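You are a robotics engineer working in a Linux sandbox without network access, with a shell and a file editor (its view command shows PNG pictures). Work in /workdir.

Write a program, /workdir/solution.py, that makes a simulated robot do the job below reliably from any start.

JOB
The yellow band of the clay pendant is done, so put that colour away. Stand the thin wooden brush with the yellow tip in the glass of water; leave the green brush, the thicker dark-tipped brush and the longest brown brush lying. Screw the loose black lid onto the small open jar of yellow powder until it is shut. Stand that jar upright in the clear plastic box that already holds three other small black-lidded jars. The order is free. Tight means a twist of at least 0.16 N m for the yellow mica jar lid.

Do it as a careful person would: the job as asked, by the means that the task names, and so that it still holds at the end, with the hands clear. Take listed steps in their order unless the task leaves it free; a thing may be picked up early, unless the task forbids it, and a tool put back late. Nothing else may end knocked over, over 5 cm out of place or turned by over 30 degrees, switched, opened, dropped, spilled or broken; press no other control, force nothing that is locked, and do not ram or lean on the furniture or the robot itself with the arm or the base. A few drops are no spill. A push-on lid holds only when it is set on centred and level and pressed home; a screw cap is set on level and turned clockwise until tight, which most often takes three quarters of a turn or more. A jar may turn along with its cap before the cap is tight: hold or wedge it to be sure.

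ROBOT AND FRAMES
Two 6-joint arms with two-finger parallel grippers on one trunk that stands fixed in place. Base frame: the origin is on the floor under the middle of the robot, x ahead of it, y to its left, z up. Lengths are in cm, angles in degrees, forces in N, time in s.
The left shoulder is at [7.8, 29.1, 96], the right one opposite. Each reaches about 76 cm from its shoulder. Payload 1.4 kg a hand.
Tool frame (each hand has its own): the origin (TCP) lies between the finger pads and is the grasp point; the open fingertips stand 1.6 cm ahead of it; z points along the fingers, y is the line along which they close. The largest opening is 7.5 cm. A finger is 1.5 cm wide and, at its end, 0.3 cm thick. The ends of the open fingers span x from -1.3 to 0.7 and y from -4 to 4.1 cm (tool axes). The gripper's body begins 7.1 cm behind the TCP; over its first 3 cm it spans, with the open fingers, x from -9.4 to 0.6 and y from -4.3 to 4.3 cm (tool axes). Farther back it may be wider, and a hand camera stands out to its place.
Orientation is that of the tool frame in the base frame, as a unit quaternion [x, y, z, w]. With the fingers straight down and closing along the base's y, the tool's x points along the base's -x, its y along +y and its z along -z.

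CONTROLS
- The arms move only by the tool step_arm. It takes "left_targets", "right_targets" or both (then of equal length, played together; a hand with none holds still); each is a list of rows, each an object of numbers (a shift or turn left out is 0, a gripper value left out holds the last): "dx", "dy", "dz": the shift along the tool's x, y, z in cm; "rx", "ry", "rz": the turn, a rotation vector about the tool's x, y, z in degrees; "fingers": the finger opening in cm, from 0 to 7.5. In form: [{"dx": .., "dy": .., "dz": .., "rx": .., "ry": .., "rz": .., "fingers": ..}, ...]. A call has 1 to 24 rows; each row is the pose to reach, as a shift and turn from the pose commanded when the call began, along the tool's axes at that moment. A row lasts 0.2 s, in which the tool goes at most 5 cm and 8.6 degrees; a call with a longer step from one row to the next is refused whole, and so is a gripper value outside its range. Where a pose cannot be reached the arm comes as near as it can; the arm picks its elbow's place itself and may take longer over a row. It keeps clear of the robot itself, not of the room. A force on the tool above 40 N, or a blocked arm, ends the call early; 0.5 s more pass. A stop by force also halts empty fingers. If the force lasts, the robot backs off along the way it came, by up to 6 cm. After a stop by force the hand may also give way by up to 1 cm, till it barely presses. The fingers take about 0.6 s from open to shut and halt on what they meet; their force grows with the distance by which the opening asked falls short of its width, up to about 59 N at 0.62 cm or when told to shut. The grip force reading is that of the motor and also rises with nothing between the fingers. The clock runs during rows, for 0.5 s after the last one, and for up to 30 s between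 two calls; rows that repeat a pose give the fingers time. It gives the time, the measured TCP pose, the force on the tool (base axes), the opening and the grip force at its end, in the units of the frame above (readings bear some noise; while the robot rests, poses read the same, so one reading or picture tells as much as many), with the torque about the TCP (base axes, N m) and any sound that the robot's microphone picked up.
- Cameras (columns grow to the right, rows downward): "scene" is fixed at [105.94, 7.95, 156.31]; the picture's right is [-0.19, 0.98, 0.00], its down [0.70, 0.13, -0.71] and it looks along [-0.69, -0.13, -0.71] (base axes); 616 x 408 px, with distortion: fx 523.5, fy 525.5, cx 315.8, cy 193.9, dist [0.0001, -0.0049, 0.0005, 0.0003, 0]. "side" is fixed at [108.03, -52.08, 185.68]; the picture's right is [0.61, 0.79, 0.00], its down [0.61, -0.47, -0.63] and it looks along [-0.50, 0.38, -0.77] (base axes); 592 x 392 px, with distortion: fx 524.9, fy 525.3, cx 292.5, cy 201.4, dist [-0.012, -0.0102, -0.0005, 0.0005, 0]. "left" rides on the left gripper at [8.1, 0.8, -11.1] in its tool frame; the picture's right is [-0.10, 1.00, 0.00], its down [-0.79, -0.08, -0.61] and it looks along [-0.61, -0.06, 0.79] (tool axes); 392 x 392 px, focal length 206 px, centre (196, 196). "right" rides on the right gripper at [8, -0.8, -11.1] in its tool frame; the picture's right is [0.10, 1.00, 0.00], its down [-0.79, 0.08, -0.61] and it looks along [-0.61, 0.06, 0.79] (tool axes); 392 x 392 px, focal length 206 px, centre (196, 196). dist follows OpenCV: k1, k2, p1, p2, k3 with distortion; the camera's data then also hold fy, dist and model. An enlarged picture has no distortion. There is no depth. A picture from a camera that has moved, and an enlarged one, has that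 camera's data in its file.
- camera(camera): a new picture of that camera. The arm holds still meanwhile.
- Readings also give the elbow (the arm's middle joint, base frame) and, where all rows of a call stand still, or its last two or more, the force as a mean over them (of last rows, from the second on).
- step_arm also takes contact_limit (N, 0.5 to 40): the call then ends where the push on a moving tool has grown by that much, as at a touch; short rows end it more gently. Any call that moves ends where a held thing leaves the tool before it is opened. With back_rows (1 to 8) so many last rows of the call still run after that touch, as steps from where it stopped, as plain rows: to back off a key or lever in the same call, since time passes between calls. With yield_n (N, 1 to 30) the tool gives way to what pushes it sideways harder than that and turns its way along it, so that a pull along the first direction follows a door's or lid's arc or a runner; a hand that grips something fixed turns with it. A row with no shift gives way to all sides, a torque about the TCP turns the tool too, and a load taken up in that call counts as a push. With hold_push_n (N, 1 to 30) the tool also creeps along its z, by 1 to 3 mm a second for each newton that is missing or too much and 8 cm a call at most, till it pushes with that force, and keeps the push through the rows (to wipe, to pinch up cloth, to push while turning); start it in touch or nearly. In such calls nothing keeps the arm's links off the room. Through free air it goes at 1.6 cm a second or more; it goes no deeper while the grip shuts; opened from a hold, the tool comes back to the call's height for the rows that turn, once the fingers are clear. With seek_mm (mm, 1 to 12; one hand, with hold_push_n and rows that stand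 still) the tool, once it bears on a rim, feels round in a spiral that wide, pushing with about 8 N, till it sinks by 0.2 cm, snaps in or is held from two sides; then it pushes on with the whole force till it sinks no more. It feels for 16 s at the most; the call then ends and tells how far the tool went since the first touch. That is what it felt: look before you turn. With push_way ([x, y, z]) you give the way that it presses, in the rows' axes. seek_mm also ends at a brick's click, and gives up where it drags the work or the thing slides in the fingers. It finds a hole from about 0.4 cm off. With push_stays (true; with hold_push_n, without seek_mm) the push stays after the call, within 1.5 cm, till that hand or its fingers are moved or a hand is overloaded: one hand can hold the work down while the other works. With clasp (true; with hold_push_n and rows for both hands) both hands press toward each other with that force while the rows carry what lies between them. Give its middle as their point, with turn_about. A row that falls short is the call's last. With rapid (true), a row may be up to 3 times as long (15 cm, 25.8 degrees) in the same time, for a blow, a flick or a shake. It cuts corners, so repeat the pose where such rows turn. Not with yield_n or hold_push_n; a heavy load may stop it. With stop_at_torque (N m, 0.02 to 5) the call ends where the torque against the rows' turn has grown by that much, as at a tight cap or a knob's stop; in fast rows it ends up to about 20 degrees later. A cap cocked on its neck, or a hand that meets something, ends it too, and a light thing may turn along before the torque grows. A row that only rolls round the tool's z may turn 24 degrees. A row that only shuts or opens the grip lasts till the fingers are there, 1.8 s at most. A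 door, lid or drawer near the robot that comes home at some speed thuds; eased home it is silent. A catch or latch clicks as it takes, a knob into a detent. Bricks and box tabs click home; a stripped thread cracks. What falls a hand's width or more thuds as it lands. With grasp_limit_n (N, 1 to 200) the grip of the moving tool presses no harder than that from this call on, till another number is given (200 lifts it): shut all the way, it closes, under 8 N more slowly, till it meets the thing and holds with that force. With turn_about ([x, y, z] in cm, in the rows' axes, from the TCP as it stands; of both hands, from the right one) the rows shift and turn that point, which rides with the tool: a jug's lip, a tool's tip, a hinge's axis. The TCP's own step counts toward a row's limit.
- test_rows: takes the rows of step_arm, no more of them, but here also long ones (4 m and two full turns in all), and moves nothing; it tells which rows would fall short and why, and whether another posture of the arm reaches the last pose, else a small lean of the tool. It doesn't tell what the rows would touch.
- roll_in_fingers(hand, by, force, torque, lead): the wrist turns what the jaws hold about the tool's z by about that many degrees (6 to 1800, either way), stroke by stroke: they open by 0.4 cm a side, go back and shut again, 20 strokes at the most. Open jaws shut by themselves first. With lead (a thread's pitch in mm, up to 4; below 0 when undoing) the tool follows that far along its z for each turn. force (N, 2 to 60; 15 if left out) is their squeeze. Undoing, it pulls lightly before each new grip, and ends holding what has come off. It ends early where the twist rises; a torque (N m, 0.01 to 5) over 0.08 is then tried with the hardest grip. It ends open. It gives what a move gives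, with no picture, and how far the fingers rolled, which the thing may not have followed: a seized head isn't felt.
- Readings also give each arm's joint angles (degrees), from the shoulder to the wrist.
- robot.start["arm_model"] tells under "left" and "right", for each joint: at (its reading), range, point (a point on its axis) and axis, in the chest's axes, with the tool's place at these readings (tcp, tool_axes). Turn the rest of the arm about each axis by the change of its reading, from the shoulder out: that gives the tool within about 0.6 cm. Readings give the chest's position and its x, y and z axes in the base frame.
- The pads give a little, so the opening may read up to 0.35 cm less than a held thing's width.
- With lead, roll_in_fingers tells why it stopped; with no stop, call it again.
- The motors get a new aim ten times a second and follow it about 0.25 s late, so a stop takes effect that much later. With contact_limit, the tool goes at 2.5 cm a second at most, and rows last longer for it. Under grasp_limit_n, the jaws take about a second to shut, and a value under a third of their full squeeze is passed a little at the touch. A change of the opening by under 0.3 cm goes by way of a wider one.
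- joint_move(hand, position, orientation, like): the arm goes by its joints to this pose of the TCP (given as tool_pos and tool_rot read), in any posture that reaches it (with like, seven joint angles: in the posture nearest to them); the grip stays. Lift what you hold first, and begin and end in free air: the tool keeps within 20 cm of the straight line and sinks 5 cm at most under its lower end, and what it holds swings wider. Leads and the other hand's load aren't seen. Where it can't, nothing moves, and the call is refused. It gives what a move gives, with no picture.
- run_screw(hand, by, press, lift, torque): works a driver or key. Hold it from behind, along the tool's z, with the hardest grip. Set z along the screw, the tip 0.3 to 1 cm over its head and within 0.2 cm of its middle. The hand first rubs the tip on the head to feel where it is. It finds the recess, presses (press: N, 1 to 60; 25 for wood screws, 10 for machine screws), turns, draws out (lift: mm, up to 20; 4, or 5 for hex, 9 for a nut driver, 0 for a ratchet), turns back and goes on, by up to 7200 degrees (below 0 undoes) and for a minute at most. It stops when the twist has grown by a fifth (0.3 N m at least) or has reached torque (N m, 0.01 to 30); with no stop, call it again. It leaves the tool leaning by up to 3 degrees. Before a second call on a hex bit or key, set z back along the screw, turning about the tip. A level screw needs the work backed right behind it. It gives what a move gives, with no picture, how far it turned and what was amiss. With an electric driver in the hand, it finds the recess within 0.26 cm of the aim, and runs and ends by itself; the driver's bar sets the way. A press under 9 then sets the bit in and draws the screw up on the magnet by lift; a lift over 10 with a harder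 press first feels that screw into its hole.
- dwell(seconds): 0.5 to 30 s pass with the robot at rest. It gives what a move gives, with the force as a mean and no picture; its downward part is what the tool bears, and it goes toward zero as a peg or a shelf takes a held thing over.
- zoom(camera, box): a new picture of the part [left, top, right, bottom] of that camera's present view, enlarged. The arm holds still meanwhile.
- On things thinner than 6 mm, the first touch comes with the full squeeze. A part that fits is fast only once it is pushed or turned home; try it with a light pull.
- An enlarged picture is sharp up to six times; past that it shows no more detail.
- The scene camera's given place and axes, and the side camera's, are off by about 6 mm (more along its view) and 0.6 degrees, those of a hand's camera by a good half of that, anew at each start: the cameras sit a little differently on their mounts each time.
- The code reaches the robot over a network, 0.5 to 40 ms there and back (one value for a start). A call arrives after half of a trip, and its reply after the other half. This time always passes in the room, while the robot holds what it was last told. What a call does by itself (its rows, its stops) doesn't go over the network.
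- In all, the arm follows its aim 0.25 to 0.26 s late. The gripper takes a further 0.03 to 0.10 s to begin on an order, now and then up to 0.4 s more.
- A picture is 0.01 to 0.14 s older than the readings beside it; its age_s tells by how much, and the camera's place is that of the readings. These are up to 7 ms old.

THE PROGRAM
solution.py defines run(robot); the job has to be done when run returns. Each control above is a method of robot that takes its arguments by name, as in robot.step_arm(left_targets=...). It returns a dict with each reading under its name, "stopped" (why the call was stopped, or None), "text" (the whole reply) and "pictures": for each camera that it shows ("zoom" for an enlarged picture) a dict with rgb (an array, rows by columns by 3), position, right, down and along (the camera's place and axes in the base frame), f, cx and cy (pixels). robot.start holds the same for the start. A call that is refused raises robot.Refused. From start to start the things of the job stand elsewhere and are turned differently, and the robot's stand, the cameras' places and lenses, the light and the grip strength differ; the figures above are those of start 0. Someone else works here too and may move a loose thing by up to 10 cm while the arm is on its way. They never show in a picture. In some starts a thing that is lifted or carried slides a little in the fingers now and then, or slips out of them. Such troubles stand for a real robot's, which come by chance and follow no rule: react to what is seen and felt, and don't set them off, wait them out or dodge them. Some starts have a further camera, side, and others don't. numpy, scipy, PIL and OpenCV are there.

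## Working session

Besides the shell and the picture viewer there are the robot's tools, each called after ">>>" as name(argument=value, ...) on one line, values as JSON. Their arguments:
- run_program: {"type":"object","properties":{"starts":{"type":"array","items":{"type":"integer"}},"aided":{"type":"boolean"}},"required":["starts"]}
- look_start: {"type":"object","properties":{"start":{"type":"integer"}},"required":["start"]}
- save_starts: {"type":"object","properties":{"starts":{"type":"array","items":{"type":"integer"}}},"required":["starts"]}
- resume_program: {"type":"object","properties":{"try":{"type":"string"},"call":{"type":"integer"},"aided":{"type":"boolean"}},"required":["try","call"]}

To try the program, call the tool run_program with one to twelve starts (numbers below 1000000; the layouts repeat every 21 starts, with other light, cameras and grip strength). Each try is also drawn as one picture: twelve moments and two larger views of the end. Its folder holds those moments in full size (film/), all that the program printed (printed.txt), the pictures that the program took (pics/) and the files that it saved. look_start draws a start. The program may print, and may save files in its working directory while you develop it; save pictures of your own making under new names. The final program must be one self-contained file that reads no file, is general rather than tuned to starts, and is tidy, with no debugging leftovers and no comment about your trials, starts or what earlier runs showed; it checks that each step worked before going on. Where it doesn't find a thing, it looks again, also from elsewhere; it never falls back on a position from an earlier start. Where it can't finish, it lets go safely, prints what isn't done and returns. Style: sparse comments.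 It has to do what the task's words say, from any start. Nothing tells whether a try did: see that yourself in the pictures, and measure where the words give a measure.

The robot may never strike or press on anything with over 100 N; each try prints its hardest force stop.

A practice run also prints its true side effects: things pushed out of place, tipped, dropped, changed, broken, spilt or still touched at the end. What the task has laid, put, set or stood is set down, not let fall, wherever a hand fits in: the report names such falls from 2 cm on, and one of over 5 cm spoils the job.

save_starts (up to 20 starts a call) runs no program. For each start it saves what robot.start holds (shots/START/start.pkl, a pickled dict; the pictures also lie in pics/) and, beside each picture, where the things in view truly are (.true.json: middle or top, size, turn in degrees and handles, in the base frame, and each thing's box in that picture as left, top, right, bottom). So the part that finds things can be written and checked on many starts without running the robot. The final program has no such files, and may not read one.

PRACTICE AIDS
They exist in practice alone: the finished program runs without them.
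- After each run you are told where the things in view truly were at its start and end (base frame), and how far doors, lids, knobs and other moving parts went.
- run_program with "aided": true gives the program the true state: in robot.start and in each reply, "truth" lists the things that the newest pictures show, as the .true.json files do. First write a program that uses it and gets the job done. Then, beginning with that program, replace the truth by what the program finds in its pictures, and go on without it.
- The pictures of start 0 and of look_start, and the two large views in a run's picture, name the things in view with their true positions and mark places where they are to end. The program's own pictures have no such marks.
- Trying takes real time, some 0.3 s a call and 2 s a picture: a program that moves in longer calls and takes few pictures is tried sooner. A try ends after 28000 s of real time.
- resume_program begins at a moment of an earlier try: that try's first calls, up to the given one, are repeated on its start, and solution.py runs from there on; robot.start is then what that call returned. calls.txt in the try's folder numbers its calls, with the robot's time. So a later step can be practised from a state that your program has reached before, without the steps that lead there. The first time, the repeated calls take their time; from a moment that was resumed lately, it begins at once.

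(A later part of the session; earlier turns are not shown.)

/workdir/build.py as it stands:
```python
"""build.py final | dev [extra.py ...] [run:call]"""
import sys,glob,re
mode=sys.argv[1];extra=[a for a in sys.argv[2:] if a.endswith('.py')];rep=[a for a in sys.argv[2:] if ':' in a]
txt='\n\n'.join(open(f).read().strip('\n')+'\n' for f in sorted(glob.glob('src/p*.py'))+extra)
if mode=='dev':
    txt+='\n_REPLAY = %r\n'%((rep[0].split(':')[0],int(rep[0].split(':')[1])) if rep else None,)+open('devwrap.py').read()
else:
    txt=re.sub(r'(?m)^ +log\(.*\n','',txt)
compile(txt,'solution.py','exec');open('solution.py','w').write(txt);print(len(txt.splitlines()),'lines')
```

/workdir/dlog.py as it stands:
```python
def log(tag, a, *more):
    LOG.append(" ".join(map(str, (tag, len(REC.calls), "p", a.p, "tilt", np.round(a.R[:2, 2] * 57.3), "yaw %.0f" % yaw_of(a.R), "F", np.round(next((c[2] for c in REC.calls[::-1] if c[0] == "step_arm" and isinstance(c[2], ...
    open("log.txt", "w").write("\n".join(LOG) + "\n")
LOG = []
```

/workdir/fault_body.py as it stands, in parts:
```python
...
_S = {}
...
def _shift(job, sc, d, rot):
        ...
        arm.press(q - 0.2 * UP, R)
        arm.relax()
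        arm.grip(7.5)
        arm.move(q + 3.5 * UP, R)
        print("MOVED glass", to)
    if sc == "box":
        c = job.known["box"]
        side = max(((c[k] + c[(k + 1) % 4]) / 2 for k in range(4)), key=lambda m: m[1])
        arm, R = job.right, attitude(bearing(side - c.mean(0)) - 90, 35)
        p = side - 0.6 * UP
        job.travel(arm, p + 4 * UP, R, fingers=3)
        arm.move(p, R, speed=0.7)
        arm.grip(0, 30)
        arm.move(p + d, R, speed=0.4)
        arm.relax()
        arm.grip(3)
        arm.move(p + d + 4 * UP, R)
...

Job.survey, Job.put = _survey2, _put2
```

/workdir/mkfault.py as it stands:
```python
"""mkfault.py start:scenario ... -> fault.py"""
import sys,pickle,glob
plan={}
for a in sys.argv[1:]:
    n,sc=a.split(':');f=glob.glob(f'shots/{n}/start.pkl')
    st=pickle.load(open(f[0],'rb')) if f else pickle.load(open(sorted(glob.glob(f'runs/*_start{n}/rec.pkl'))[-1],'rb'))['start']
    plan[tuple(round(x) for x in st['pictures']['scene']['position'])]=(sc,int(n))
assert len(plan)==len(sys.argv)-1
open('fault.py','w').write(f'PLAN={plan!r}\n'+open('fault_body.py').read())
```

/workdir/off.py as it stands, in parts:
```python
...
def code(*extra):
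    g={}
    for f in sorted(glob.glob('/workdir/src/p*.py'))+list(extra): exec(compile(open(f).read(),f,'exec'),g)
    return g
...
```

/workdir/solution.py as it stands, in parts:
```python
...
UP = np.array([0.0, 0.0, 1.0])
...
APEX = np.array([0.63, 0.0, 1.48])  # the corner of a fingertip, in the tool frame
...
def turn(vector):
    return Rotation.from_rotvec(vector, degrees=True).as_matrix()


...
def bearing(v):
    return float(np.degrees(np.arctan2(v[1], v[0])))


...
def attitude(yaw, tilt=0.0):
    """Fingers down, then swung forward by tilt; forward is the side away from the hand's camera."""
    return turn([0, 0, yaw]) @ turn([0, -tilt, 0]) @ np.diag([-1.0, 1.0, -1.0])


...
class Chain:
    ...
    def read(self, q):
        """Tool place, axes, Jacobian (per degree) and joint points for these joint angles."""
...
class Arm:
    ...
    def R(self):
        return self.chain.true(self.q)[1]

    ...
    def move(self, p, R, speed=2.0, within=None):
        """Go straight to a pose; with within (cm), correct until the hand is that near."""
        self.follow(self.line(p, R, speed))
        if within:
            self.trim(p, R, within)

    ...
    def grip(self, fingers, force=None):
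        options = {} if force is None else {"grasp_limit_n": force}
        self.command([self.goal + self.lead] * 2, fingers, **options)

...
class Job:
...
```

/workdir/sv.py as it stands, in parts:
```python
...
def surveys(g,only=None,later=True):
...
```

```bash
cd /workdir && python3 - <<'EOF'
s=open('fault_body.py').read()
s=s.replace("attitude(bearing(side - c.mean(0)) - 90, 35)","attitude(bearing(side - c.mean(0)) - 90, 45)")
s=s.replace("Job.survey, Job.put = _survey2, _put2","""_take, _take_brush = Job.take, Job.take_brush


def _drop(job, what):
    arm = job.hold.arm
    arm.move(arm.p - 1.8 * UP, arm.R, speed=0.7)
    arm.grip(arm.gap + 0.8)
    arm.move(arm.p + 3 * UP, arm.R)
    arm.grip(0)
    print("DROPPED", what)
    _S["sc"] = None


def _take2(job, name, *a):
    _take(job, name, *a)
    if _S["sc"] == "slip" + name:
        _drop(job, name)
    elif _S["sc"] == "slide" + name:
        job.hold.point = job.hold.point + job.hold.arm.R.T @ np.array([_S["d"][0], 0, _S["d"][1]])
        print("SLID", name)
        _S["sc"] = None


def _take_brush2(job):
    _take_brush(job)
    if _S["sc"] == "slipbrush":
        _drop(job, "brush")
    elif _S["sc"] == "slidebrush":
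        hold, M = job.hold, turn([0, _S["d"][0], 0])
        pivot = hold.point + (APEX - hold.point) @ hold.axes[:, 0] * hold.axes[:, 0]
        hold.point, hold.axes = pivot + M @ (hold.point - pivot), M @ hold.axes
        print("SLID brush")
        _S["sc"] = None


Job.survey, Job.put, Job.take, Job.take_brush = _survey2, _put2, _take2, _take_brush2""")
open('fault_body.py','w').write(s)
EOF
python3 mkfault.py 1:box,0,-5,0 4:box,3,0,0 2:brush,0,6,0 5:brush,0.5,2,-4 0:sliplid 6:slipjar 7:slipbrush 3:slidelid,0.4,0.4 8:slidejar,0.4,0.5 9:slidebrush,12 && python3 build.py dev dlog.py fault.py && head -1 fault.py
```

```text
1895 lines
PLAN={(82, 89, 162): ('box,0,-5,0', 1), (102, 8, 154): ('box,3,0,0', 4), (109, 4, 152): ('brush,0,6,0', 2), (96, 17, 163): ('brush,0.5,2,-4', 5), (106, 8, 156): ('sliplid', 0), (84, 39, 157): ('slipjar', 6), (98, -24, 162): ('slipbrush', 7), (95, -15, 165): ('slidelid,0.4,0.4', 3), (139, 2, 164): ('slidejar,0.4,0.5', 8), (95, 0, 167): ('slidebrush,12', 9)}
```

>>> run_program(starts=[1,4,2,5,0,6,7,3,8,9], aided=true)

```text
start 1: the program ran to its end; ended at 461 s after 281 calls; force stops 0; side effects: none; picture: runs/036_start1/film.png
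truly, at the start (base frame, cm): round paint brush middle [31.2, 11.5, 80.4], turned 92.0 degrees; water cup top [34.5, -1.9, 80.7], turned -90.0 degrees; yellow mica jar middle [41.1, 10.5, 81.8], turned 161.0 degrees; clear pigment box top [58.9, -20.6, 80.1], turned -116.0 degrees; short paint brush middle [34.2, 9.5, 80.4], turned -79.0 degrees; thin paint brush middle [37.4, 11.7, 80.4], turned -69.0 degrees; yellow mica jar lid middle [38.0, 4.0, 80.8], turned -90.0 degrees; brush water glass middle [34.5, -1.8, 83.9], turned -90.0 degrees; paper scrap middle [38.7, 21.5, 80.3], its own corners [[32.3, 24.0, 80.7], [38.1, 14.7, 81.3], [45.2, 18.9, 80.8], [39.3, 28.4, 80.4]], 100% lying open; silicone mat middle [43.5, 12.3, 80.1], turned -90.0 degrees; oval clay pendant middle [40.0, 22.3, 80.3], turned -60.0 degrees; order form middle [32.1, -28.2, 80.0], its own corners [[25.6, -14.0, 80.1], [24.6, -41.9, 80.0], [38.6, -42.4, 80.0], [39.6, -14.5, 80.0]], 100% lying open; long paint brush middle [39.9, -5.8, 80.5], turned -7.0 degrees; clay scrap middle [44.0, -29.4, 84.6], turned 168.0 degrees; clear plastic bag middle [43.8, -29.3, 84.5]; needle tool middle [46.8, 13.8, 80.5], turned -32.0 degrees
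truly, at the end (base frame, cm): round paint brush middle [36.8, -4.5, 88.7], turned 128.0 degrees; water cup top [34.5, -1.9, 80.6], turned -90.0 degrees; yellow mica jar middle [62.3, -22.8, 81.8], turned 29.0 degrees; clear pigment box top [59.0, -24.8, 80.1], turned -116.0 degrees; order form middle [32.1, -28.2, 80.0], its own corners [[25.6, -14.0, 80.1], [24.6, -41.9, 80.0], [38.6, -42.4, 80.0], [39.6, -14.5, 80.0]], 100% lying open; clay scrap middle [43.9, -29.3, 84.6], turned 167.0 degrees; clear plastic bag middle [43.9, -29.3, 84.5]; clay scrap middle [43.8, -29.5, 83.9], turned -125.0 degrees; clay scrap middle [44.1, -29.2, 83.2], turned -171.0 degrees; clay scrap middle [43.6, -29.5, 82.4], turned -139.0 degrees; purple mica jar lid middle [45.3, 29.9, 83.0], turned 92.0 degrees; paper scrap middle [38.7, 21.5, 80.3], its own corners [[32.3, 24.0, 80.7], [38.1, 14.7, 81.3], [45.2, 18.9, 80.8], [39.3, 28.4, 80.4]], 100% lying open; oval clay pendant middle [40.0, 22.3, 80.3], turned -60.0 degrees; clay scrap middle [44.0, -29.5, 81.5], turned -165.0 degrees; clay scrap middle [43.8, -29.4, 80.7], turned -151.0 degrees; purple mica jar middle [45.3, 29.9, 81.8], turned 92.0 degrees
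MOVED box [ 0. -5.  0.]
The box is not seen where it was; looking again.
calls 281

start 4: the program ran to its end; ended at 519 s after 307 calls; force stops 0; side effects: none; picture: runs/036_start4/film.png
truly, at the start (base frame, cm): round paint brush middle [31.2, 11.5, 80.4], turned 92.0 degrees; water cup top [34.5, -1.9, 80.7], turned -90.0 degrees; yellow mica jar middle [41.1, 10.5, 81.8], turned 161.0 degrees; clear pigment box top [58.9, -20.6, 80.1], turned -116.0 degrees; short paint brush middle [34.2, 9.5, 80.4], turned -79.0 degrees; thin paint brush middle [37.4, 11.7, 80.4], turned -69.0 degrees; brush water glass middle [34.5, -1.8, 83.9], turned -90.0 degrees; yellow mica jar lid middle [38.0, 4.0, 80.8], turned -90.0 degrees; paper scrap middle [38.7, 21.5, 80.3], its own corners [[32.3, 24.0, 80.7], [38.1, 14.7, 81.3], [45.2, 18.9, 80.8], [39.3, 28.4, 80.4]], 100% lying open; silicone mat middle [43.5, 12.3, 80.1], turned -90.0 degrees; oval clay pendant middle [40.0, 22.3, 80.3], turned -60.0 degrees; long paint brush middle [39.9, -5.8, 80.5], turned -7.0 degrees; order form middle [32.1, -28.2, 80.0], its own corners [[25.6, -14.0, 80.1], [24.6, -41.9, 80.0], [38.6, -42.4, 80.0], [39.6, -14.5, 80.0]], 100% lying open; needle tool middle [46.8, 13.8, 80.5], turned -32.0 degrees; bead pot lid middle [47.2, 6.6, 81.2], turned 67.0 degrees; clay scrap middle [44.0, -29.4, 84.6], turned 168.0 degrees
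truly, at the end (base frame, cm): round paint brush middle [36.9, -4.4, 88.7], turned 128.0 degrees; water cup top [34.5, -1.9, 80.6], turned -90.0 degrees; yellow mica jar middle [62.8, -24.9, 81.8], turned 168.0 degrees; clear pigment box top [61.7, -20.4, 80.1], turned -114.0 degrees; order form middle [32.1, -28.2, 80.0], its own corners [[25.6, -14.0, 80.1], [24.6, -41.9, 80.0], [38.6, -42.4, 80.0], [39.6, -14.5, 80.0]], 100% lying open; clay scrap middle [44.0, -29.4, 84.6], turned 168.0 degrees; clear plastic bag middle [43.8, -29.3, 84.5]; clay scrap middle [43.8, -29.6, 83.9], turned -124.0 degrees; clay scrap middle [44.2, -29.3, 83.2], turned -170.0 degrees; clay scrap middle [43.7, -29.6, 82.4], turned -138.0 degrees; purple mica jar lid middle [45.3, 29.9, 83.0], turned 92.0 degrees; paper scrap middle [38.7, 21.5, 80.3], its own corners [[32.3, 24.0, 80.7], [38.1, 14.7, 81.3], [45.2, 18.9, 80.8], [39.3, 28.4, 80.4]], 100% lying open; oval clay pendant middle [40.0, 22.3, 80.3], turned -60.0 degrees; clay scrap middle [44.0, -29.5, 81.5], turned -164.0 degrees; clay scrap middle [43.9, -29.5, 80.7], turned -150.0 degrees; purple mica jar middle [45.3, 29.9, 81.8], turned 92.0 degrees
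MOVED box [3. 0. 0.]
The box is not seen where it was; looking again.
calls 307

start 2: the program ran to its end; ended at 1186 s after 848 calls; force stops 0; side effects: none; picture: runs/036_start2/film.png
truly, at the start (base frame, cm): round paint brush middle [36.2, 11.5, 80.4], turned 92.0 degrees; water cup top [39.5, -1.9, 80.7], turned -90.0 degrees; yellow mica jar middle [46.1, 10.6, 81.8], turned 161.0 degrees; clear pigment box top [63.9, -20.6, 80.1], turned -116.0 degrees; short paint brush middle [39.2, 9.5, 80.4], turned -79.0 degrees; brush water glass middle [39.5, -1.8, 83.9], turned -90.0 degrees; thin paint brush middle [42.4, 11.7, 80.4], turned -69.0 degrees; yellow mica jar lid middle [43.0, 4.0, 80.8], turned -90.0 degrees; paper scrap middle [43.7, 21.5, 80.3], its own corners [[37.3, 24.0, 80.7], [43.1, 14.7, 81.3], [50.2, 18.9, 80.8], [44.3, 28.4, 80.4]], 100% lying open; oval clay pendant middle [45.0, 22.3, 80.3], turned -60.0 degrees; silicone mat middle [48.5, 12.4, 80.1], turned -90.0 degrees; long paint brush middle [44.9, -5.8, 80.5], turned -7.0 degrees; needle tool middle [51.8, 13.8, 80.5], turned -32.0 degrees; bead pot lid middle [52.2, 6.6, 81.2], turned 67.0 degrees; glitter pot lid middle [47.9, -2.1, 80.9], turned -70.0 degrees; order form middle [37.1, -28.2, 80.0], its own corners [[30.6, -14.0, 80.1], [29.6, -41.9, 80.0], [43.6, -42.4, 80.0], [44.6, -14.5, 80.0]], 100% lying open
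truly, at the end (base frame, cm): round paint brush middle [35.8, 17.5, 80.4], turned 93.0 degrees; water cup top [39.5, -1.9, 80.7], turned -90.0 degrees; yellow mica jar middle [67.1, -18.5, 81.8], turned -149.0 degrees; clear pigment box top [63.9, -20.6, 80.1], turned -116.0 degrees; order form middle [37.1, -28.2, 80.0], its own corners [[30.6, -14.0, 80.1], [29.6, -41.9, 80.0], [43.6, -42.4, 80.0], [44.6, -14.5, 80.0]], 100% lying open; clay scrap middle [49.0, -29.4, 84.6], turned 168.0 degrees; clear plastic bag middle [48.8, -29.3, 84.5]; paper scrap middle [43.7, 21.5, 80.3], its own corners [[37.3, 24.0, 80.7], [43.1, 14.7, 81.3], [50.2, 18.9, 80.8], [44.3, 28.4, 80.4]], 100% lying open; clay scrap middle [48.8, -29.6, 83.9], turned -124.0 degrees; oval clay pendant middle [45.0, 22.3, 80.3], turned -60.0 degrees; clay scrap middle [49.2, -29.3, 83.2], turned -170.0 degrees; clay scrap middle [48.7, -29.6, 82.4], turned -138.0 degrees; purple mica jar lid middle [50.3, 29.9, 83.0], turned 92.0 degrees; clay scrap middle [49.0, -29.5, 81.5], turned -164.0 degrees; packing slip middle [47.4, -24.8, 80.0], its own corners [[42.7, -13.7, 80.0], [38.9, -33.3, 80.0], [52.1, -35.9, 80.0], [55.9, -16.3, 80.0]], 100% lying open; clay scrap middle [48.9, -29.5, 80.7], turned -150.0 degrees
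MOVED brush [35.65 27.59 80.41 36.45  7.6  80.41]
The brush is not seen where it was; looking again.
While trying to stand the brush in the glass: the brush was not found.
While trying to stand the brush in the glass: the brush was not found.
While trying to stand the brush in the glass: the brush was not found.
While trying to stand the brush in the glass: the brush was not found.
Not done: stand the brush in the glass.
calls 848

start 5: the program ran to its end; ended at 474 s after 300 calls; force stops 0; side effects: none; picture: runs/036_start5/film.png
truly, at the start (base frame, cm): round paint brush middle [36.2, 11.5, 80.4], turned 92.0 degrees; water cup top [39.5, -1.9, 80.7], turned -90.0 degrees; yellow mica jar middle [46.1, 10.5, 81.8], turned 161.0 degrees; clear pigment box top [63.9, -20.6, 80.1], turned -116.0 degrees; brush water glass middle [39.5, -1.8, 83.9], turned -90.0 degrees; short paint brush middle [39.2, 9.5, 80.4], turned -79.0 degrees; thin paint brush middle [42.4, 11.7, 80.4], turned -69.0 degrees; yellow mica jar lid middle [43.0, 4.0, 80.8], turned -90.0 degrees; paper scrap middle [43.7, 21.5, 80.3], its own corners [[37.3, 24.0, 80.7], [43.1, 14.7, 81.3], [50.2, 18.9, 80.8], [44.3, 28.4, 80.4]], 100% lying open; long paint brush middle [44.9, -5.8, 80.5], turned -7.0 degrees; oval clay pendant middle [45.0, 22.3, 80.3], turned -60.0 degrees; silicone mat middle [48.5, 12.3, 80.1], turned -90.0 degrees; order form middle [37.1, -28.2, 80.0], its own corners [[30.6, -14.0, 80.1], [29.6, -41.9, 80.0], [43.6, -42.4, 80.0], [44.6, -14.5, 80.0]], 100% lying open; glitter pot lid middle [47.9, -2.1, 80.9], turned -70.0 degrees; glitter pot middle [47.9, -2.1, 80.6], turned -70.0 degrees; needle tool middle [51.8, 13.8, 80.5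], turned -32.0 degrees
truly, at the end (base frame, cm): round paint brush middle [42.3, -4.0, 88.6], turned 142.0 degrees; water cup top [39.5, -1.9, 80.6], turned -90.0 degrees; yellow mica jar middle [66.8, -18.6, 81.8], turned -13.0 degrees; clear pigment box top [63.9, -20.6, 80.1], turned -116.0 degrees; order form middle [37.1, -28.2, 80.0], its own corners [[30.6, -14.0, 80.1], [29.6, -41.9, 80.0], [43.6, -42.4, 80.0], [44.6, -14.5, 80.0]], 100% lying open; clay scrap middle [49.0, -29.4, 84.6], turned 168.0 degrees; clear plastic bag middle [48.8, -29.3, 84.5]; clay scrap middle [48.8, -29.6, 83.9], turned -124.0 degrees; paper scrap middle [43.7, 21.5, 80.3], its own corners [[37.3, 24.0, 80.7], [43.1, 14.7, 81.3], [50.2, 18.9, 80.8], [44.3, 28.4, 80.4]], 100% lying open; clay scrap middle [49.2, -29.3, 83.2], turned -170.0 degrees; clay scrap middle [48.7, -29.6, 82.4], turned -138.0 degrees; oval clay pendant middle [45.0, 22.3, 80.3], turned -60.0 degrees; purple mica jar lid middle [50.3, 29.9, 83.0], turned 92.0 degrees; clay scrap middle [49.0, -29.5, 81.5], turned -164.0 degrees; packing slip middle [47.4, -24.8, 80.0], its own corners [[42.7, -13.7, 80.0], [38.9, -33.3, 80.0], [52.1, -35.9, 80.0], [55.9, -16.3, 80.0]], 100% lying open; clay scrap middle [48.9, -29.5, 80.7], turned -150.0 degrees
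MOVED brush [36.95 23.34 80.37 36.3   3.35 80.37]
The brush is not seen where it was; looking again.
calls 300

start 0: the program ran to its end; ended at 427 s after 278 calls; force stops 0; side effects: none; picture: runs/036_start0/film.png
truly, at the start (base frame, cm): round paint brush middle [36.2, 16.5, 80.4], turned 92.0 degrees; water cup top [39.5, 3.1, 80.7], turned -90.0 degrees; yellow mica jar middle [46.1, 15.5, 81.8], turned 161.0 degrees; clear pigment box top [63.9, -15.6, 80.1], turned -116.0 degrees; short paint brush middle [39.2, 14.5, 80.4], turned -79.0 degrees; brush water glass middle [39.5, 3.2, 83.9], turned -90.0 degrees; order form middle [37.1, -23.2, 80.0], its own corners [[30.6, -9.0, 80.1], [29.6, -36.9, 80.0], [43.6, -37.4, 80.0], [44.6, -9.5, 80.0]], 100% lying open; thin paint brush middle [42.4, 16.7, 80.4], turned -69.0 degrees; yellow mica jar lid middle [43.0, 9.0, 80.8], turned -90.0 degrees; long paint brush middle [44.9, -0.8, 80.5], turned -7.0 degrees; clay scrap middle [49.0, -24.4, 84.6], turned 168.0 degrees; clear plastic bag middle [48.8, -24.3, 84.5]; packing slip middle [47.4, -19.8, 80.0], its own corners [[42.7, -8.7, 80.0], [38.9, -28.3, 80.0], [52.1, -30.9, 80.0], [55.9, -11.3, 80.0]], 100% lying open; clay scrap middle [48.8, -24.6, 83.9], turned -124.0 degrees; paper scrap middle [43.7, 26.5, 80.3], its own corners [[37.3, 29.0, 80.7], [43.1, 19.7, 81.3], [50.2, 23.9, 80.8], [44.3, 33.4, 80.4]], 100% lying open; clay scrap middle [49.2, -24.3, 83.2], turned -170.0 degrees
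truly, at the end (base frame, cm): round paint brush middle [42.2, 0.9, 88.6], turned 141.0 degrees; water cup top [39.5, 3.1, 80.6], turned -90.0 degrees; yellow mica jar middle [67.3, -13.7, 81.8], turned -150.0 degrees; clear pigment box top [63.9, -15.6, 80.1], turned -116.0 degrees; order form middle [37.1, -23.2, 80.0], its own corners [[30.6, -9.0, 80.1], [29.6, -36.9, 80.0], [43.6, -37.4, 80.0], [44.6, -9.5, 80.0]], 100% lying open; paper scrap middle [43.7, 26.5, 80.3], its own corners [[37.3, 29.0, 80.7], [43.1, 19.7, 81.3], [50.2, 23.9, 80.8], [44.3, 33.4, 80.4]], 100% lying open; oval clay pendant middle [45.0, 27.3, 80.3], turned -60.0 degrees; clay scrap middle [49.0, -24.4, 84.6], turned 168.0 degrees; clear plastic bag middle [48.8, -24.3, 84.5]; clay scrap middle [48.8, -24.6, 83.9], turned -124.0 degrees; short paint brush middle [39.2, 14.5, 80.4], turned -79.0 degrees; paper wipe middle [41.8, -42.8, 80.6], its own corners [[36.2, -38.9, 80.9], [36.4, -46.9, 81.0], [47.3, -46.7, 81.1], [47.1, -38.4, 81.1]], 73% lying open; thin paint brush middle [42.4, 16.7, 80.4], turned -69.0 degrees; clay scrap middle [49.2, -24.3, 83.2], turned -170.0 degrees; purple mica jar lid middle [50.3, 34.9, 83.0], turned 92.0 degrees; clay scrap middle [48.7, -24.6, 82.4], turned -138.0 degrees
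DROPPED lid
While trying to close the jar and stand it in the box: the lid slipped out of the fingers.
calls 278

start 6: the program ran to its end; ended at 441 s after 275 calls; force stops 0; side effects: none; picture: runs/036_start6/film.png
truly, at the start (base frame, cm): round paint brush middle [31.2, 11.5, 80.4], turned 92.0 degrees; water cup top [34.5, -1.9, 80.7], turned -90.0 degrees; yellow mica jar middle [41.1, 10.5, 81.8], turned 161.0 degrees; clear pigment box top [58.9, -20.6, 80.1], turned -116.0 degrees; brush water glass middle [34.5, -1.8, 83.9], turned -90.0 degrees; short paint brush middle [34.2, 9.5, 80.4], turned -79.0 degrees; thin paint brush middle [37.4, 11.7, 80.4], turned -69.0 degrees; yellow mica jar lid middle [38.0, 4.0, 80.8], turned -90.0 degrees; long paint brush middle [39.9, -5.8, 80.5], turned -7.0 degrees; paper scrap middle [38.7, 21.5, 80.3], its own corners [[32.3, 24.0, 80.7], [38.1, 14.7, 81.3], [45.2, 18.9, 80.8], [39.3, 28.4, 80.4]], 100% lying open; glitter pot lid middle [42.9, -2.1, 80.9], turned -70.0 degrees; silicone mat middle [43.5, 12.3, 80.1], turned -90.0 degrees; glitter pot middle [42.9, -2.1, 80.6], turned -70.0 degrees; oval clay pendant middle [40.0, 22.3, 80.3], turned -60.0 degrees; order form middle [32.1, -28.2, 80.0], its own corners [[25.6, -14.0, 80.1], [24.6, -41.9, 80.0], [38.6, -42.4, 80.0], [39.6, -14.5, 80.0]], 100% lying open; needle tool middle [46.8, 13.8, 80.5], turned -32.0 degrees
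truly, at the end (base frame, cm): round paint brush middle [36.7, -4.6, 88.7], turned 130.0 degrees; water cup top [34.5, -1.9, 80.6], turned -90.0 degrees; yellow mica jar middle [62.3, -18.0, 81.8], turned 93.0 degrees; clear pigment box top [58.9, -20.6, 80.1], turned -116.0 degrees; order form middle [32.1, -28.2, 80.0], its own corners [[25.6, -14.0, 80.1], [24.6, -41.9, 80.0], [38.6, -42.4, 80.0], [39.6, -14.5, 80.0]], 100% lying open; clay scrap middle [44.0, -29.4, 84.6], turned 168.0 degrees; clear plastic bag middle [43.8, -29.3, 84.5]; clay scrap middle [43.8, -29.6, 83.9], turned -124.0 degrees; clay scrap middle [44.2, -29.3, 83.2], turned -170.0 degrees; clay scrap middle [43.7, -29.6, 82.4], turned -138.0 degrees; purple mica jar lid middle [45.3, 29.9, 83.0], turned 92.0 degrees; paper scrap middle [38.7, 21.5, 80.3], its own corners [[32.3, 24.0, 80.7], [38.1, 14.7, 81.3], [45.2, 18.9, 80.8], [39.3, 28.4, 80.4]], 100% lying open; clay scrap middle [44.0, -29.5, 81.5], turned -164.0 degrees; oval clay pendant middle [40.0, 22.3, 80.3], turned -60.0 degrees; clay scrap middle [43.9, -29.5, 80.7], turned -150.0 degrees; packing slip middle [42.4, -24.8, 80.0], its own corners [[37.7, -13.7, 80.0], [33.9, -33.3, 80.0], [47.1, -35.9, 80.0], [50.9, -16.3, 80.0]], 100% lying open
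DROPPED jar
While trying to close the jar and stand it in the box: the jar slipped out of the fingers.
calls 275

start 7: the program ran to its end; ended at 472 s after 315 calls; force stops 0; side effects: none; picture: runs/036_start7/film.png
truly, at the start (base frame, cm): round paint brush middle [36.2, 11.5, 80.4], turned 92.0 degrees; water cup top [39.5, -1.9, 80.7], turned -90.0 degrees; yellow mica jar middle [46.1, 10.5, 81.8], turned 161.0 degrees; clear pigment box top [63.9, -20.6, 80.1], turned -116.0 degrees; short paint brush middle [39.2, 9.5, 80.4], turned -79.0 degrees; brush water glass middle [39.5, -1.8, 83.9], turned -90.0 degrees; thin paint brush middle [42.4, 11.7, 80.4], turned -69.0 degrees; yellow mica jar lid middle [43.0, 4.0, 80.8], turned -90.0 degrees; paper scrap middle [43.7, 21.5, 80.3], its own corners [[37.3, 24.0, 80.7], [43.1, 14.7, 81.3], [50.2, 18.9, 80.8], [44.3, 28.4, 80.4]], 100% lying open; order form middle [37.1, -28.2, 80.0], its own corners [[30.6, -14.0, 80.1], [29.6, -41.9, 80.0], [43.6, -42.4, 80.0], [44.6, -14.5, 80.0]], 100% lying open; oval clay pendant middle [45.0, 22.3, 80.3], turned -60.0 degrees; long paint brush middle [44.9, -5.8, 80.5], turned -7.0 degrees; silicone mat middle [48.5, 12.3, 80.1], turned -90.0 degrees; needle tool middle [51.8, 13.8, 80.5], turned -32.0 degrees; glitter pot lid middle [47.9, -2.1, 80.9], turned -70.0 degrees; packing slip middle [47.4, -24.8, 80.0], its own corners [[42.7, -13.7, 80.0], [38.9, -33.3, 80.0], [52.1, -35.9, 80.0], [55.9, -16.3, 80.0]], 100% lying open
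truly, at the end (base frame, cm): round paint brush middle [42.3, -4.0, 88.6], turned 142.0 degrees; water cup top [39.5, -1.9, 80.6], turned -90.0 degrees; yellow mica jar middle [66.4, -19.5, 81.8], turned -24.0 degrees; clear pigment box top [63.9, -20.6, 80.1], turned -116.0 degrees; order form middle [37.1, -28.2, 80.0], its own corners [[30.6, -14.0, 80.1], [29.6, -41.9, 80.0], [43.6, -42.4, 80.0], [44.6, -14.5, 80.0]], 100% lying open; clay scrap middle [49.0, -29.4, 84.6], turned 168.0 degrees; clear plastic bag middle [48.8, -29.3, 84.5]; clay scrap middle [48.8, -29.6, 83.9], turned -124.0 degrees; paper scrap middle [43.7, 21.5, 80.3], its own corners [[37.3, 24.0, 80.7], [43.1, 14.7, 81.3], [50.2, 18.9, 80.8], [44.3, 28.4, 80.4]], 100% lying open; clay scrap middle [49.2, -29.3, 83.2], turned -170.0 degrees; clay scrap middle [48.7, -29.6, 82.4], turned -138.0 degrees; oval clay pendant middle [45.0, 22.3, 80.3], turned -60.0 degrees; purple mica jar lid middle [50.3, 29.9, 83.0], turned 92.0 degrees; clay scrap middle [49.0, -29.5, 81.5], turned -164.0 degrees; packing slip middle [47.4, -24.8, 80.0], its own corners [[42.7, -13.7, 80.0], [38.9, -33.3, 80.0], [52.1, -35.9, 80.0], [55.9, -16.3, 80.0]], 100% lying open; clay scrap middle [48.9, -29.5, 80.7], turned -150.0 degrees
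DROPPED brush
While trying to stand the brush in the glass: the brush slipped out of the fingers.
calls 315

start 3: the program ran to its end; ended at 349 s after 227 calls; force stops 0; side effects: none; picture: runs/036_start3/film.png
truly, at the start (base frame, cm): round paint brush middle [36.2, 16.5, 80.4], turned 92.0 degrees; water cup top [39.5, 3.1, 80.7], turned -90.0 degrees; yellow mica jar middle [46.1, 15.5, 81.8], turned 161.0 degrees; clear pigment box top [63.9, -15.6, 80.1], turned -116.0 degrees; short paint brush middle [39.2, 14.5, 80.4], turned -79.0 degrees; thin paint brush middle [42.4, 16.7, 80.4], turned -69.0 degrees; paper scrap middle [43.7, 26.5, 80.3], its own corners [[37.3, 29.0, 80.7], [43.1, 19.7, 81.3], [50.2, 23.9, 80.8], [44.3, 33.4, 80.4]], 100% lying open; oval clay pendant middle [45.0, 27.3, 80.3], turned -60.0 degrees; brush water glass middle [39.5, 3.2, 83.9], turned -90.0 degrees; yellow mica jar lid middle [43.0, 9.0, 80.8], turned -90.0 degrees; silicone mat middle [48.5, 17.3, 80.1], turned -90.0 degrees; needle tool middle [51.8, 18.8, 80.5], turned -32.0 degrees; purple mica jar lid middle [50.3, 34.9, 83.0], turned 92.0 degrees; order form middle [37.1, -23.2, 80.0], its own corners [[30.6, -9.0, 80.1], [29.6, -36.9, 80.0], [43.6, -37.4, 80.0], [44.6, -9.5, 80.0]], 100% lying open; long paint brush middle [44.9, -0.8, 80.5], turned -7.0 degrees; purple mica jar middle [50.3, 34.9, 81.8], turned 92.0 degrees
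truly, at the end (base frame, cm): round paint brush middle [41.8, 0.5, 88.7], turned 129.0 degrees; water cup top [39.5, 3.1, 80.6], turned -90.0 degrees; yellow mica jar middle [67.7, -13.5, 81.8], turned -13.0 degrees; clear pigment box top [63.9, -15.6, 80.1], turned -116.0 degrees; order form middle [37.1, -23.2, 80.0], its own corners [[30.6, -9.0, 80.1], [29.6, -36.9, 80.0], [43.6, -37.4, 80.0], [44.6, -9.5, 80.0]], 100% lying open; paper scrap middle [43.7, 26.5, 80.3], its own corners [[37.3, 29.0, 80.7], [43.1, 19.7, 81.3], [50.2, 23.9, 80.8], [44.3, 33.4, 80.4]], 100% lying open; clay scrap middle [49.0, -24.4, 84.6], turned 168.0 degrees; oval clay pendant middle [45.0, 27.3, 80.3], turned -60.0 degrees; clear plastic bag middle [48.8, -24.3, 84.5]; clay scrap middle [48.8, -24.6, 83.9], turned -124.0 degrees; paper wipe middle [41.8, -42.8, 80.6], its own corners [[36.2, -38.9, 80.9], [36.4, -46.9, 81.0], [47.3, -46.7, 81.1], [47.1, -38.4, 81.1]], 73% lying open; short paint brush middle [39.2, 14.5, 80.4], turned -79.0 degrees; clay scrap middle [49.2, -24.3, 83.2], turned -170.0 degrees; thin paint brush middle [42.4, 16.7, 80.4], turned -69.0 degrees; clay scrap middle [48.7, -24.6, 82.4], turned -138.0 degrees; purple mica jar lid middle [50.3, 34.9, 83.0], turned 92.0 degrees
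SLID lid
calls 227

start 8: the program ran to its end; ended at 414 s after 264 calls; force stops 0; side effects: none; picture: runs/036_start8/film.png
truly, at the start (base frame, cm): round paint brush middle [31.2, 11.5, 80.4], turned 92.0 degrees; water cup top [34.5, -1.9, 80.7], turned -90.0 degrees; yellow mica jar middle [41.1, 10.5, 81.8], turned 161.0 degrees; clear pigment box top [58.9, -20.6, 80.1], turned -116.0 degrees; short paint brush middle [34.2, 9.5, 80.4], turned -79.0 degrees; thin paint brush middle [37.4, 11.7, 80.4], turned -69.0 degrees; brush water glass middle [34.5, -1.8, 83.9], turned -90.0 degrees; paper scrap middle [38.7, 21.5, 80.3], its own corners [[32.3, 24.0, 80.7], [38.1, 14.7, 81.3], [45.2, 18.9, 80.8], [39.3, 28.4, 80.4]], 100% lying open; yellow mica jar lid middle [38.0, 4.0, 80.8], turned -90.0 degrees; oval clay pendant middle [40.0, 22.3, 80.3], turned -60.0 degrees; order form middle [32.1, -28.2, 80.0], its own corners [[25.6, -14.0, 80.1], [24.6, -41.9, 80.0], [38.6, -42.4, 80.0], [39.6, -14.5, 80.0]], 100% lying open; long paint brush middle [39.9, -5.8, 80.5], turned -7.0 degrees; silicone mat middle [43.5, 12.3, 80.1], turned -90.0 degrees; clay scrap middle [44.0, -29.4, 84.6], turned 168.0 degrees; needle tool middle [46.8, 13.8, 80.5], turned -32.0 degrees; packing slip middle [42.4, -24.8, 80.0], its own corners [[37.7, -13.7, 80.0], [33.9, -33.3, 80.0], [47.1, -35.9, 80.0], [50.9, -16.3, 80.0]], 100% lying open
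truly, at the end (base frame, cm): round paint brush middle [36.7, -4.6, 88.7], turned 128.0 degrees; water cup top [34.5, -1.9, 80.6], turned -90.0 degrees; yellow mica jar middle [62.2, -17.4, 81.8], turned 114.0 degrees; clear pigment box top [58.9, -20.6, 80.1], turned -116.0 degrees; order form middle [32.1, -28.2, 80.0], its own corners [[25.6, -14.0, 80.1], [24.6, -41.9, 80.0], [38.6, -42.4, 80.0], [39.6, -14.5, 80.0]], 100% lying open; clay scrap middle [44.0, -29.4, 84.6], turned 168.0 degrees; clear plastic bag middle [43.8, -29.3, 84.5]; clay scrap middle [43.8, -29.6, 83.9], turned -124.0 degrees; clay scrap middle [44.2, -29.3, 83.2], turned -170.0 degrees; clay scrap middle [43.7, -29.6, 82.4], turned -138.0 degrees; purple mica jar lid middle [45.3, 29.9, 83.0], turned 92.0 degrees; paper scrap middle [38.7, 21.5, 80.3], its own corners [[32.3, 24.0, 80.7], [38.1, 14.7, 81.3], [45.2, 18.9, 80.8], [39.3, 28.4, 80.4]], 100% lying open; clay scrap middle [44.0, -29.5, 81.5], turned -164.0 degrees; oval clay pendant middle [40.0, 22.3, 80.3], turned -60.0 degrees; clay scrap middle [43.9, -29.5, 80.7], turned -150.0 degrees; packing slip middle [42.4, -24.8, 80.0], its own corners [[37.7, -13.7, 80.0], [33.9, -33.3, 80.0], [47.1, -35.9, 80.0], [50.9, -16.3, 80.0]], 100% lying open
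SLID jar
calls 264

start 9: the program ran to its end; ended at 347 s after 227 calls; force stops 0; side effects: none; picture: runs/036_start9/film.png
truly, at the start (base frame, cm): round paint brush middle [36.2, 11.5, 80.4], turned 92.0 degrees; water cup top [39.5, -1.9, 80.7], turned -90.0 degrees; yellow mica jar middle [46.1, 10.6, 81.8], turned 161.0 degrees; clear pigment box top [63.9, -20.6, 80.1], turned -116.0 degrees; brush water glass middle [39.5, -1.8, 83.9], turned -90.0 degrees; short paint brush middle [39.2, 9.5, 80.4], turned -79.0 degrees; thin paint brush middle [42.4, 11.7, 80.4], turned -69.0 degrees; long paint brush middle [44.9, -5.8, 80.5], turned -7.0 degrees; paper scrap middle [43.7, 21.5, 80.3], its own corners [[37.3, 24.0, 80.7], [43.1, 14.7, 81.3], [50.2, 18.9, 80.8], [44.3, 28.4, 80.4]], 100% lying open; yellow mica jar lid middle [43.0, 4.0, 80.8], turned -90.0 degrees; oval clay pendant middle [45.0, 22.3, 80.3], turned -60.0 degrees; order form middle [37.1, -28.2, 80.0], its own corners [[30.6, -14.0, 80.1], [29.6, -41.9, 80.0], [43.6, -42.4, 80.0], [44.6, -14.5, 80.0]], 100% lying open; glitter pot lid middle [47.9, -2.1, 80.9], turned -70.0 degrees; glitter pot middle [47.9, -2.1, 80.6], turned -70.0 degrees; silicone mat middle [48.5, 12.4, 80.1], turned -90.0 degrees; packing slip middle [47.4, -24.8, 80.0], its own corners [[42.7, -13.7, 80.0], [38.9, -33.3, 80.0], [52.1, -35.9, 80.0], [55.9, -16.3, 80.0]], 100% lying open
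truly, at the end (base frame, cm): round paint brush middle [41.8, -4.5, 88.7], turned 130.0 degrees; water cup top [39.5, -1.9, 80.6], turned -90.0 degrees; yellow mica jar middle [67.5, -18.3, 81.8], turned 43.0 degrees; clear pigment box top [63.9, -20.6, 80.1], turned -116.0 degrees; order form middle [37.1, -28.2, 80.0], its own corners [[30.6, -14.0, 80.1], [29.6, -41.9, 80.0], [43.6, -42.4, 80.0], [44.6, -14.5, 80.0]], 100% lying open; clay scrap middle [49.0, -29.4, 84.6], turned 168.0 degrees; paper scrap middle [43.7, 21.5, 80.3], its own corners [[37.3, 24.0, 80.7], [43.1, 14.7, 81.3], [50.2, 18.9, 80.8], [44.3, 28.4, 80.4]], 100% lying open; clear plastic bag middle [48.8, -29.3, 84.5]; clay scrap middle [48.8, -29.6, 83.9], turned -124.0 degrees; oval clay pendant middle [45.0, 22.3, 80.3], turned -60.0 degrees; purple mica jar lid middle [50.3, 29.9, 83.0], turned 92.0 degrees; clay scrap middle [49.2, -29.3, 83.2], turned -170.0 degrees; clay scrap middle [48.7, -29.6, 82.4], turned -138.0 degrees; clay scrap middle [49.0, -29.5, 81.5], turned -164.0 degrees; purple mica jar middle [50.3, 29.9, 81.8], turned 92.0 degrees; packing slip middle [47.4, -24.8, 80.0], its own corners [[42.7, -13.7, 80.0], [38.9, -33.3, 80.0], [52.1, -35.9, 80.0], [55.9, -16.3, 80.0]], 100% lying open
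SLID brush
calls 227
```

```bash
cd /workdir && cp tmp/final_035.py solution.py && cat ds2.py sv.py; cut -c1-170 runs/036_start2/log.txt | grep -E "survey|brush|INJ" | head -12; for s in 1 4 5 9; do grep -E "box like|swung|brush seen" runs/036_start$s/log.txt | awk '{print $1,$2,$(NF-3),$(NF-2),$(NF-1),$NF}'; echo; done
```

```text
"""ds2.py run.. : replay a run with its own code; cache every view (in order) with call number, truth and hold in tmp/v_RUN.pkl"""
import sys,pickle,off,numpy as np
from ds import things,pack,unpack
def build(run,upto=None):
    g={};exec(compile(open(f'/workdir/runs/{run}/solution.py').read().split('\n_REPLAY =')[0],'own','exec'),g)
    rb=off.Replay(run);rb.old=rb.old[:upto];g['REC']=rb;g['log']=lambda *a:None;g['print']=lambda *a:None;V=[];J=[];S=[]
    import inspect
    def wrap(cls):
        old=cls.look
        def look(self,*a,**k):
            v=old(self,*a,**k);v.n=len(rb.calls);v.gap=getattr(self,'gap',0);h=J[0].hold
            V.append((v,dict(truth=things(rb.calls[-1][2]),by=[f.function for f in inspect.stack(0)[1:6]],held=(h.name,h.arm.side,h.place,h.arm.R,h.point,h.axes) if h else None,known=dict(J[0].known),level=J[0].level)));return v
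        cls.look=look
    wrap(g['Arm']);wrap(g['Overhead']);init=g['Job'].__init__
    def init2(self,r): init(self,r);J.append(self)
    g['Job'].__init__=init2
    try: g['run'](rb)
    except off.End as e: print('END',e)
    pickle.dump([dict(pack(v),**x) for v,x in V if not('tour' in x['by'] and v.f>300)],open(f'/workdir/tmp/v_{run}.pkl','wb'));print(run,len(V))
def load(g,run): return [unpack(g,x) for x in pickle.load(open(f'/workdir/tmp/v_{run}.pkl','rb'))]
if __name__=='__main__':
    for r in sys.argv[1:]: build(r)
"""surveys(g): yields (name, views, level, truth) of all cached surveys"""
import ds,ds2,glob,os
def surveys(g,only=None,later=True):
    for r in ds.RUNS:
        if only and not any(r.endswith(o) for o in only): continue
        v,l,t,_=ds.load(g,r);yield r,v,l,t
    for f in sorted(glob.glob('/workdir/tmp/v_0[3-9]*.pkl')):
        r=os.path.basename(f)[2:-4]
        if only and not any(r.endswith(o) for o in only): continue
        V=ds2.load(g,r);n=0
        for k,x in enumerate(V):
            if x.arm is None and 'survey' in x.by[:2] and k+12<len(V):
                v=V[k:k+12];t={}
                for x in v: t={**x.truth,**t}
                yield r+"'"*n,v,V[k+12].level,t
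                n+=1
                if not later: break
def layout(r):
    import numpy as np
    k=int(r.strip("'").split('start')[1])%21
    return np.array([0,0,0.]) if k in(0,3) else np.array([-5,-5,0.]) if k in (1,4,6,8,10,12,14) else np.array([0,-5,0.])
survey 56 p [25.96 30.   99.67] tilt [-0.  0.] yaw 0 F [-2.  0. -2.] gap 7.51 79.96 [39.38 -1.75 87.66] [46.   10.62 83.31] [42.88  4.12 81.51] [36.05 11.6  80.41] [ 63.8
brush seen 59 p [35.97 16.92 86.61] tilt [  1. -19.] yaw -88 F [1. 0. 2.] gap 1.93 0.64 0.37 
approach brush 59 p [35.97 16.92 86.61] tilt [  1. -19.] yaw -88 F [1. 0. 2.] gap 1.93 0.07 
brush down 62 p [35.98  9.13 81.69] tilt [  1. -19.] yaw -88 F [-0.  0.  5.] gap 1.93 
brush grip 63 p [35.84  9.06 81.67] tilt [  1. -20.] yaw -87 F [-2.  2.  5.] gap 0.4 
INJECTED brush 74 p [ 26.04  30.03 100.02] tilt [ 0. -0.] yaw 0 F [ 4. -0.  4.] gap 1.87 
brush seen 202 p [35.67 16.95 86.45] tilt [  1. -20.] yaw -88 F [-1.  0.  0.] gap 1.91 0.46 -0.02 
approach brush 202 p [35.67 16.95 86.45] tilt [  1. -20.] yaw -88 F [-1.  0.  0.] gap 1.91 -1 
survey 247 p [26.1  30.06 99.69] tilt [-1. -0.] yaw -0 F [-2. -0. -2.] gap 1.91 79.94 [39.38 -1.75 87.64] [ 66.75 -18.25  83.66] -1 -1 [ 64.17 -20.17  83.54] 
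survey 289 p [ 27.59  25.36 104.58] tilt [ 34. -39.] yaw -50 F [ 0. -0.  1.] gap 1.91 80.0 [39.25 -1.75 87.7 ] [ 66.75 -18.25  83.72] -1 -1 [ 63.83 -20.17  83.6 ] 
survey 332 p [25.9  29.88 99.91] tilt [-1. -0.] yaw 0 F [-3.  1. -2.] gap 1.91 80.03 [39.38 -1.75 87.73] [ 66.88 -18.25  83.75] -1 -1 [ 63.83 -20.17  83.63] 
survey 375 p [26.06 30.13 99.8 ] tilt [-0. -0.] yaw 0 F [-2.  1. -2.] gap 1.91 79.93 [39.25 -1.75 87.63] [ 66.38 -18.25  83.65] -1 -1 [ 63.83 -20.17  83.53] 
box likeness -1.] gap 3.44 0.13
box likeness 0.] gap 3.44 0.87
brush seen gap 1.93 0.66 0.33
swung 239 0.4 -0.5 0.25 0.21

box likeness 1.] gap 3.46 0.08
box likeness 1.] gap 3.46 0.92
brush seen gap 1.89 0.66 0.3
swung 269 0.4 -0.5 0.1 0.21

brush seen gap 1.88 0.69 0.43
box likeness 1.] gap 3.42 0.84
brush seen gap 1.9 0.63 -0.13
brush seen gap 1.9 0.67 0.31
swung 259 0.36 2.5 -0.35 0.25

box likeness -2.] gap 3.4 0.89
brush seen gap 1.9 0.65 0.31
swung 181 0.38 -12.5 0.25 0.22
```

```bash
cd /workdir && sed -i 's/def build(run,upto=None):/def build(run,upto=420):/' ds2.py && time python3 ds2.py 036_start2 && cat > t35.py <<'EOF'
import off,sv,cv2,numpy as np
g=off.code();g['log']=lambda *a:None
ims=[]
for name,views,level,t in sv.surveys(g,only=['036_start2']):
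    print(name,level)
    for rod in g['find_rods'](views,level):
        print('   ',rod[:,:2].ravel(),'len %.1f'%g['apart'](*rod),['%.2f'%g['yellow_tip'](views,a,g['unit'](b-a)) for a,b in (rod,rod[::-1])])
    grid=g['Grid'](20,(31,43,0,40))
    ims.append(np.uint8(g['merged'](views,level+0.45,grid)))
cv2.imwrite('tmp/o.png',np.vstack(ims[:3])[...,::-1])
EOF
python3 t35.py
```

```text
END 
036_start2 109
036_start2 79.963320071735
    [36.45  1.6  35.65 21.59] len 20.0 ['-0.03', '0.36']
    [45.66  3.5  37.05 24.39] len 22.6 ['-0.20', '-0.10']
    [40.77  1.23 37.24 18.27] len 17.4 ['-0.10', '-0.00']
    [58.63 -7.35 30.44 -3.88] len 28.4 ['0.12', '0.01']
    [55.81 11.47 46.39 17.14] len 11.0 ['-0.21', '-0.06']
    [ 36.44 -44.04  46.6  -43.11] len 10.2 ['0.01', '-0.01']
    [ 34.03 -14.    33.67  11.  ] len 25.0 ['0.04', '-0.03']
036_start2' 79.94001439392254
    [59.14 -7.41 28.76 -3.77] len 30.6 ['-0.07', '-0.05']
    [36.08  7.42 34.97 34.79] len 27.4 ['-0.03', '-0.02']
    [45.47  3.16 37.12 24.37] len 22.8 ['-0.27', '-0.08']
    [40.94  0.06 37.28 18.2 ] len 18.5 ['-0.22', '-0.07']
    [56.71 10.83 46.53 16.99] len 11.9 ['-0.36', '-0.03']
    [ 35.16 -44.15  46.72 -43.17] len 11.6 ['-0.04', '-0.01']
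036_start2'' 79.99925247046937
    [36.11  7.45 35.01 34.63] len 27.2 ['-0.03', '-0.06']
    [40.91  0.11 37.3  18.25] len 18.5 ['-0.17', '-0.01']
    [45.53  3.16 37.1  24.45] len 22.9 ['-0.28', '-0.07']
    [57.09 10.58 46.08 17.31] len 12.9 ['-0.30', '-0.08']
    [ 36.41 -43.97  46.67 -43.06] len 10.3 ['0.00', '-0.00']
    [58.57 -7.39 30.98 -3.97] len 27.8 ['0.15', '0.03']
036_start2''' 80.02657926362141
    [58.49 -7.4  27.72 -3.61] len 31.0 ['0.09', '-0.04']
    [36.03  7.46 35.02 34.54] len 27.1 ['-0.04', '-0.07']
    [45.4   3.2  37.12 24.33] len 22.7 ['-0.21', '-0.05']
    [40.7   1.02 37.25 18.28] len 17.6 ['-0.08', '-0.01']
    [ 36.36 -44.08  46.51 -43.13] len 10.2 ['0.00', '0.01']
    [57.15 10.49 46.4  17.06] len 12.6 ['-0.36', '-0.06']
    [ 62.93 -27.83  65.01 -15.91] len 12.1 ['0.03', '-0.03']
036_start2'''' 79.92653727478114
    [59.05 -7.39 29.66 -3.82] len 29.6 ['-0.28', '-0.05']
    [36.05  7.51 34.89 34.89] len 27.4 ['-0.01', '-0.03']
    [45.44  3.18 37.08 24.4 ] len 22.8 ['-0.20', '-0.08']
    [40.68  1.09 37.27 18.25] len 17.5 ['-0.05', '-0.06']
    [ 57.01 -24.86  66.07 -14.72] len 13.6 ['-0.01', '0.00']
    [56.95 10.67 46.53 17.02] len 12.2 ['-0.34', '-0.02']
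    [ 35.11 -44.18  46.45 -43.01] len 11.4 ['-0.04', '-0.00']
036_start2''''' 80.06161249881262
    [36.03  7.51 34.95 34.59] len 27.1 ['-0.01', '-0.06']
    [58.37 -7.35 30.99 -3.87] len 27.6 ['0.09', '0.02']
    [45.41  3.22 37.11 24.46] len 22.8 ['-0.31', '-0.04']
    [40.82  0.19 37.27 18.25] len 18.4 ['-0.14', '-0.01']
    [57.14 10.45 46.1  17.31] len 13.0 ['-0.31', '-0.08']
    [ 36.37 -43.9   46.52 -42.83] len 10.2 ['-0.00', '-0.00']
real	1m33.157s
user	2m3.896s
sys	0m2.849s
```

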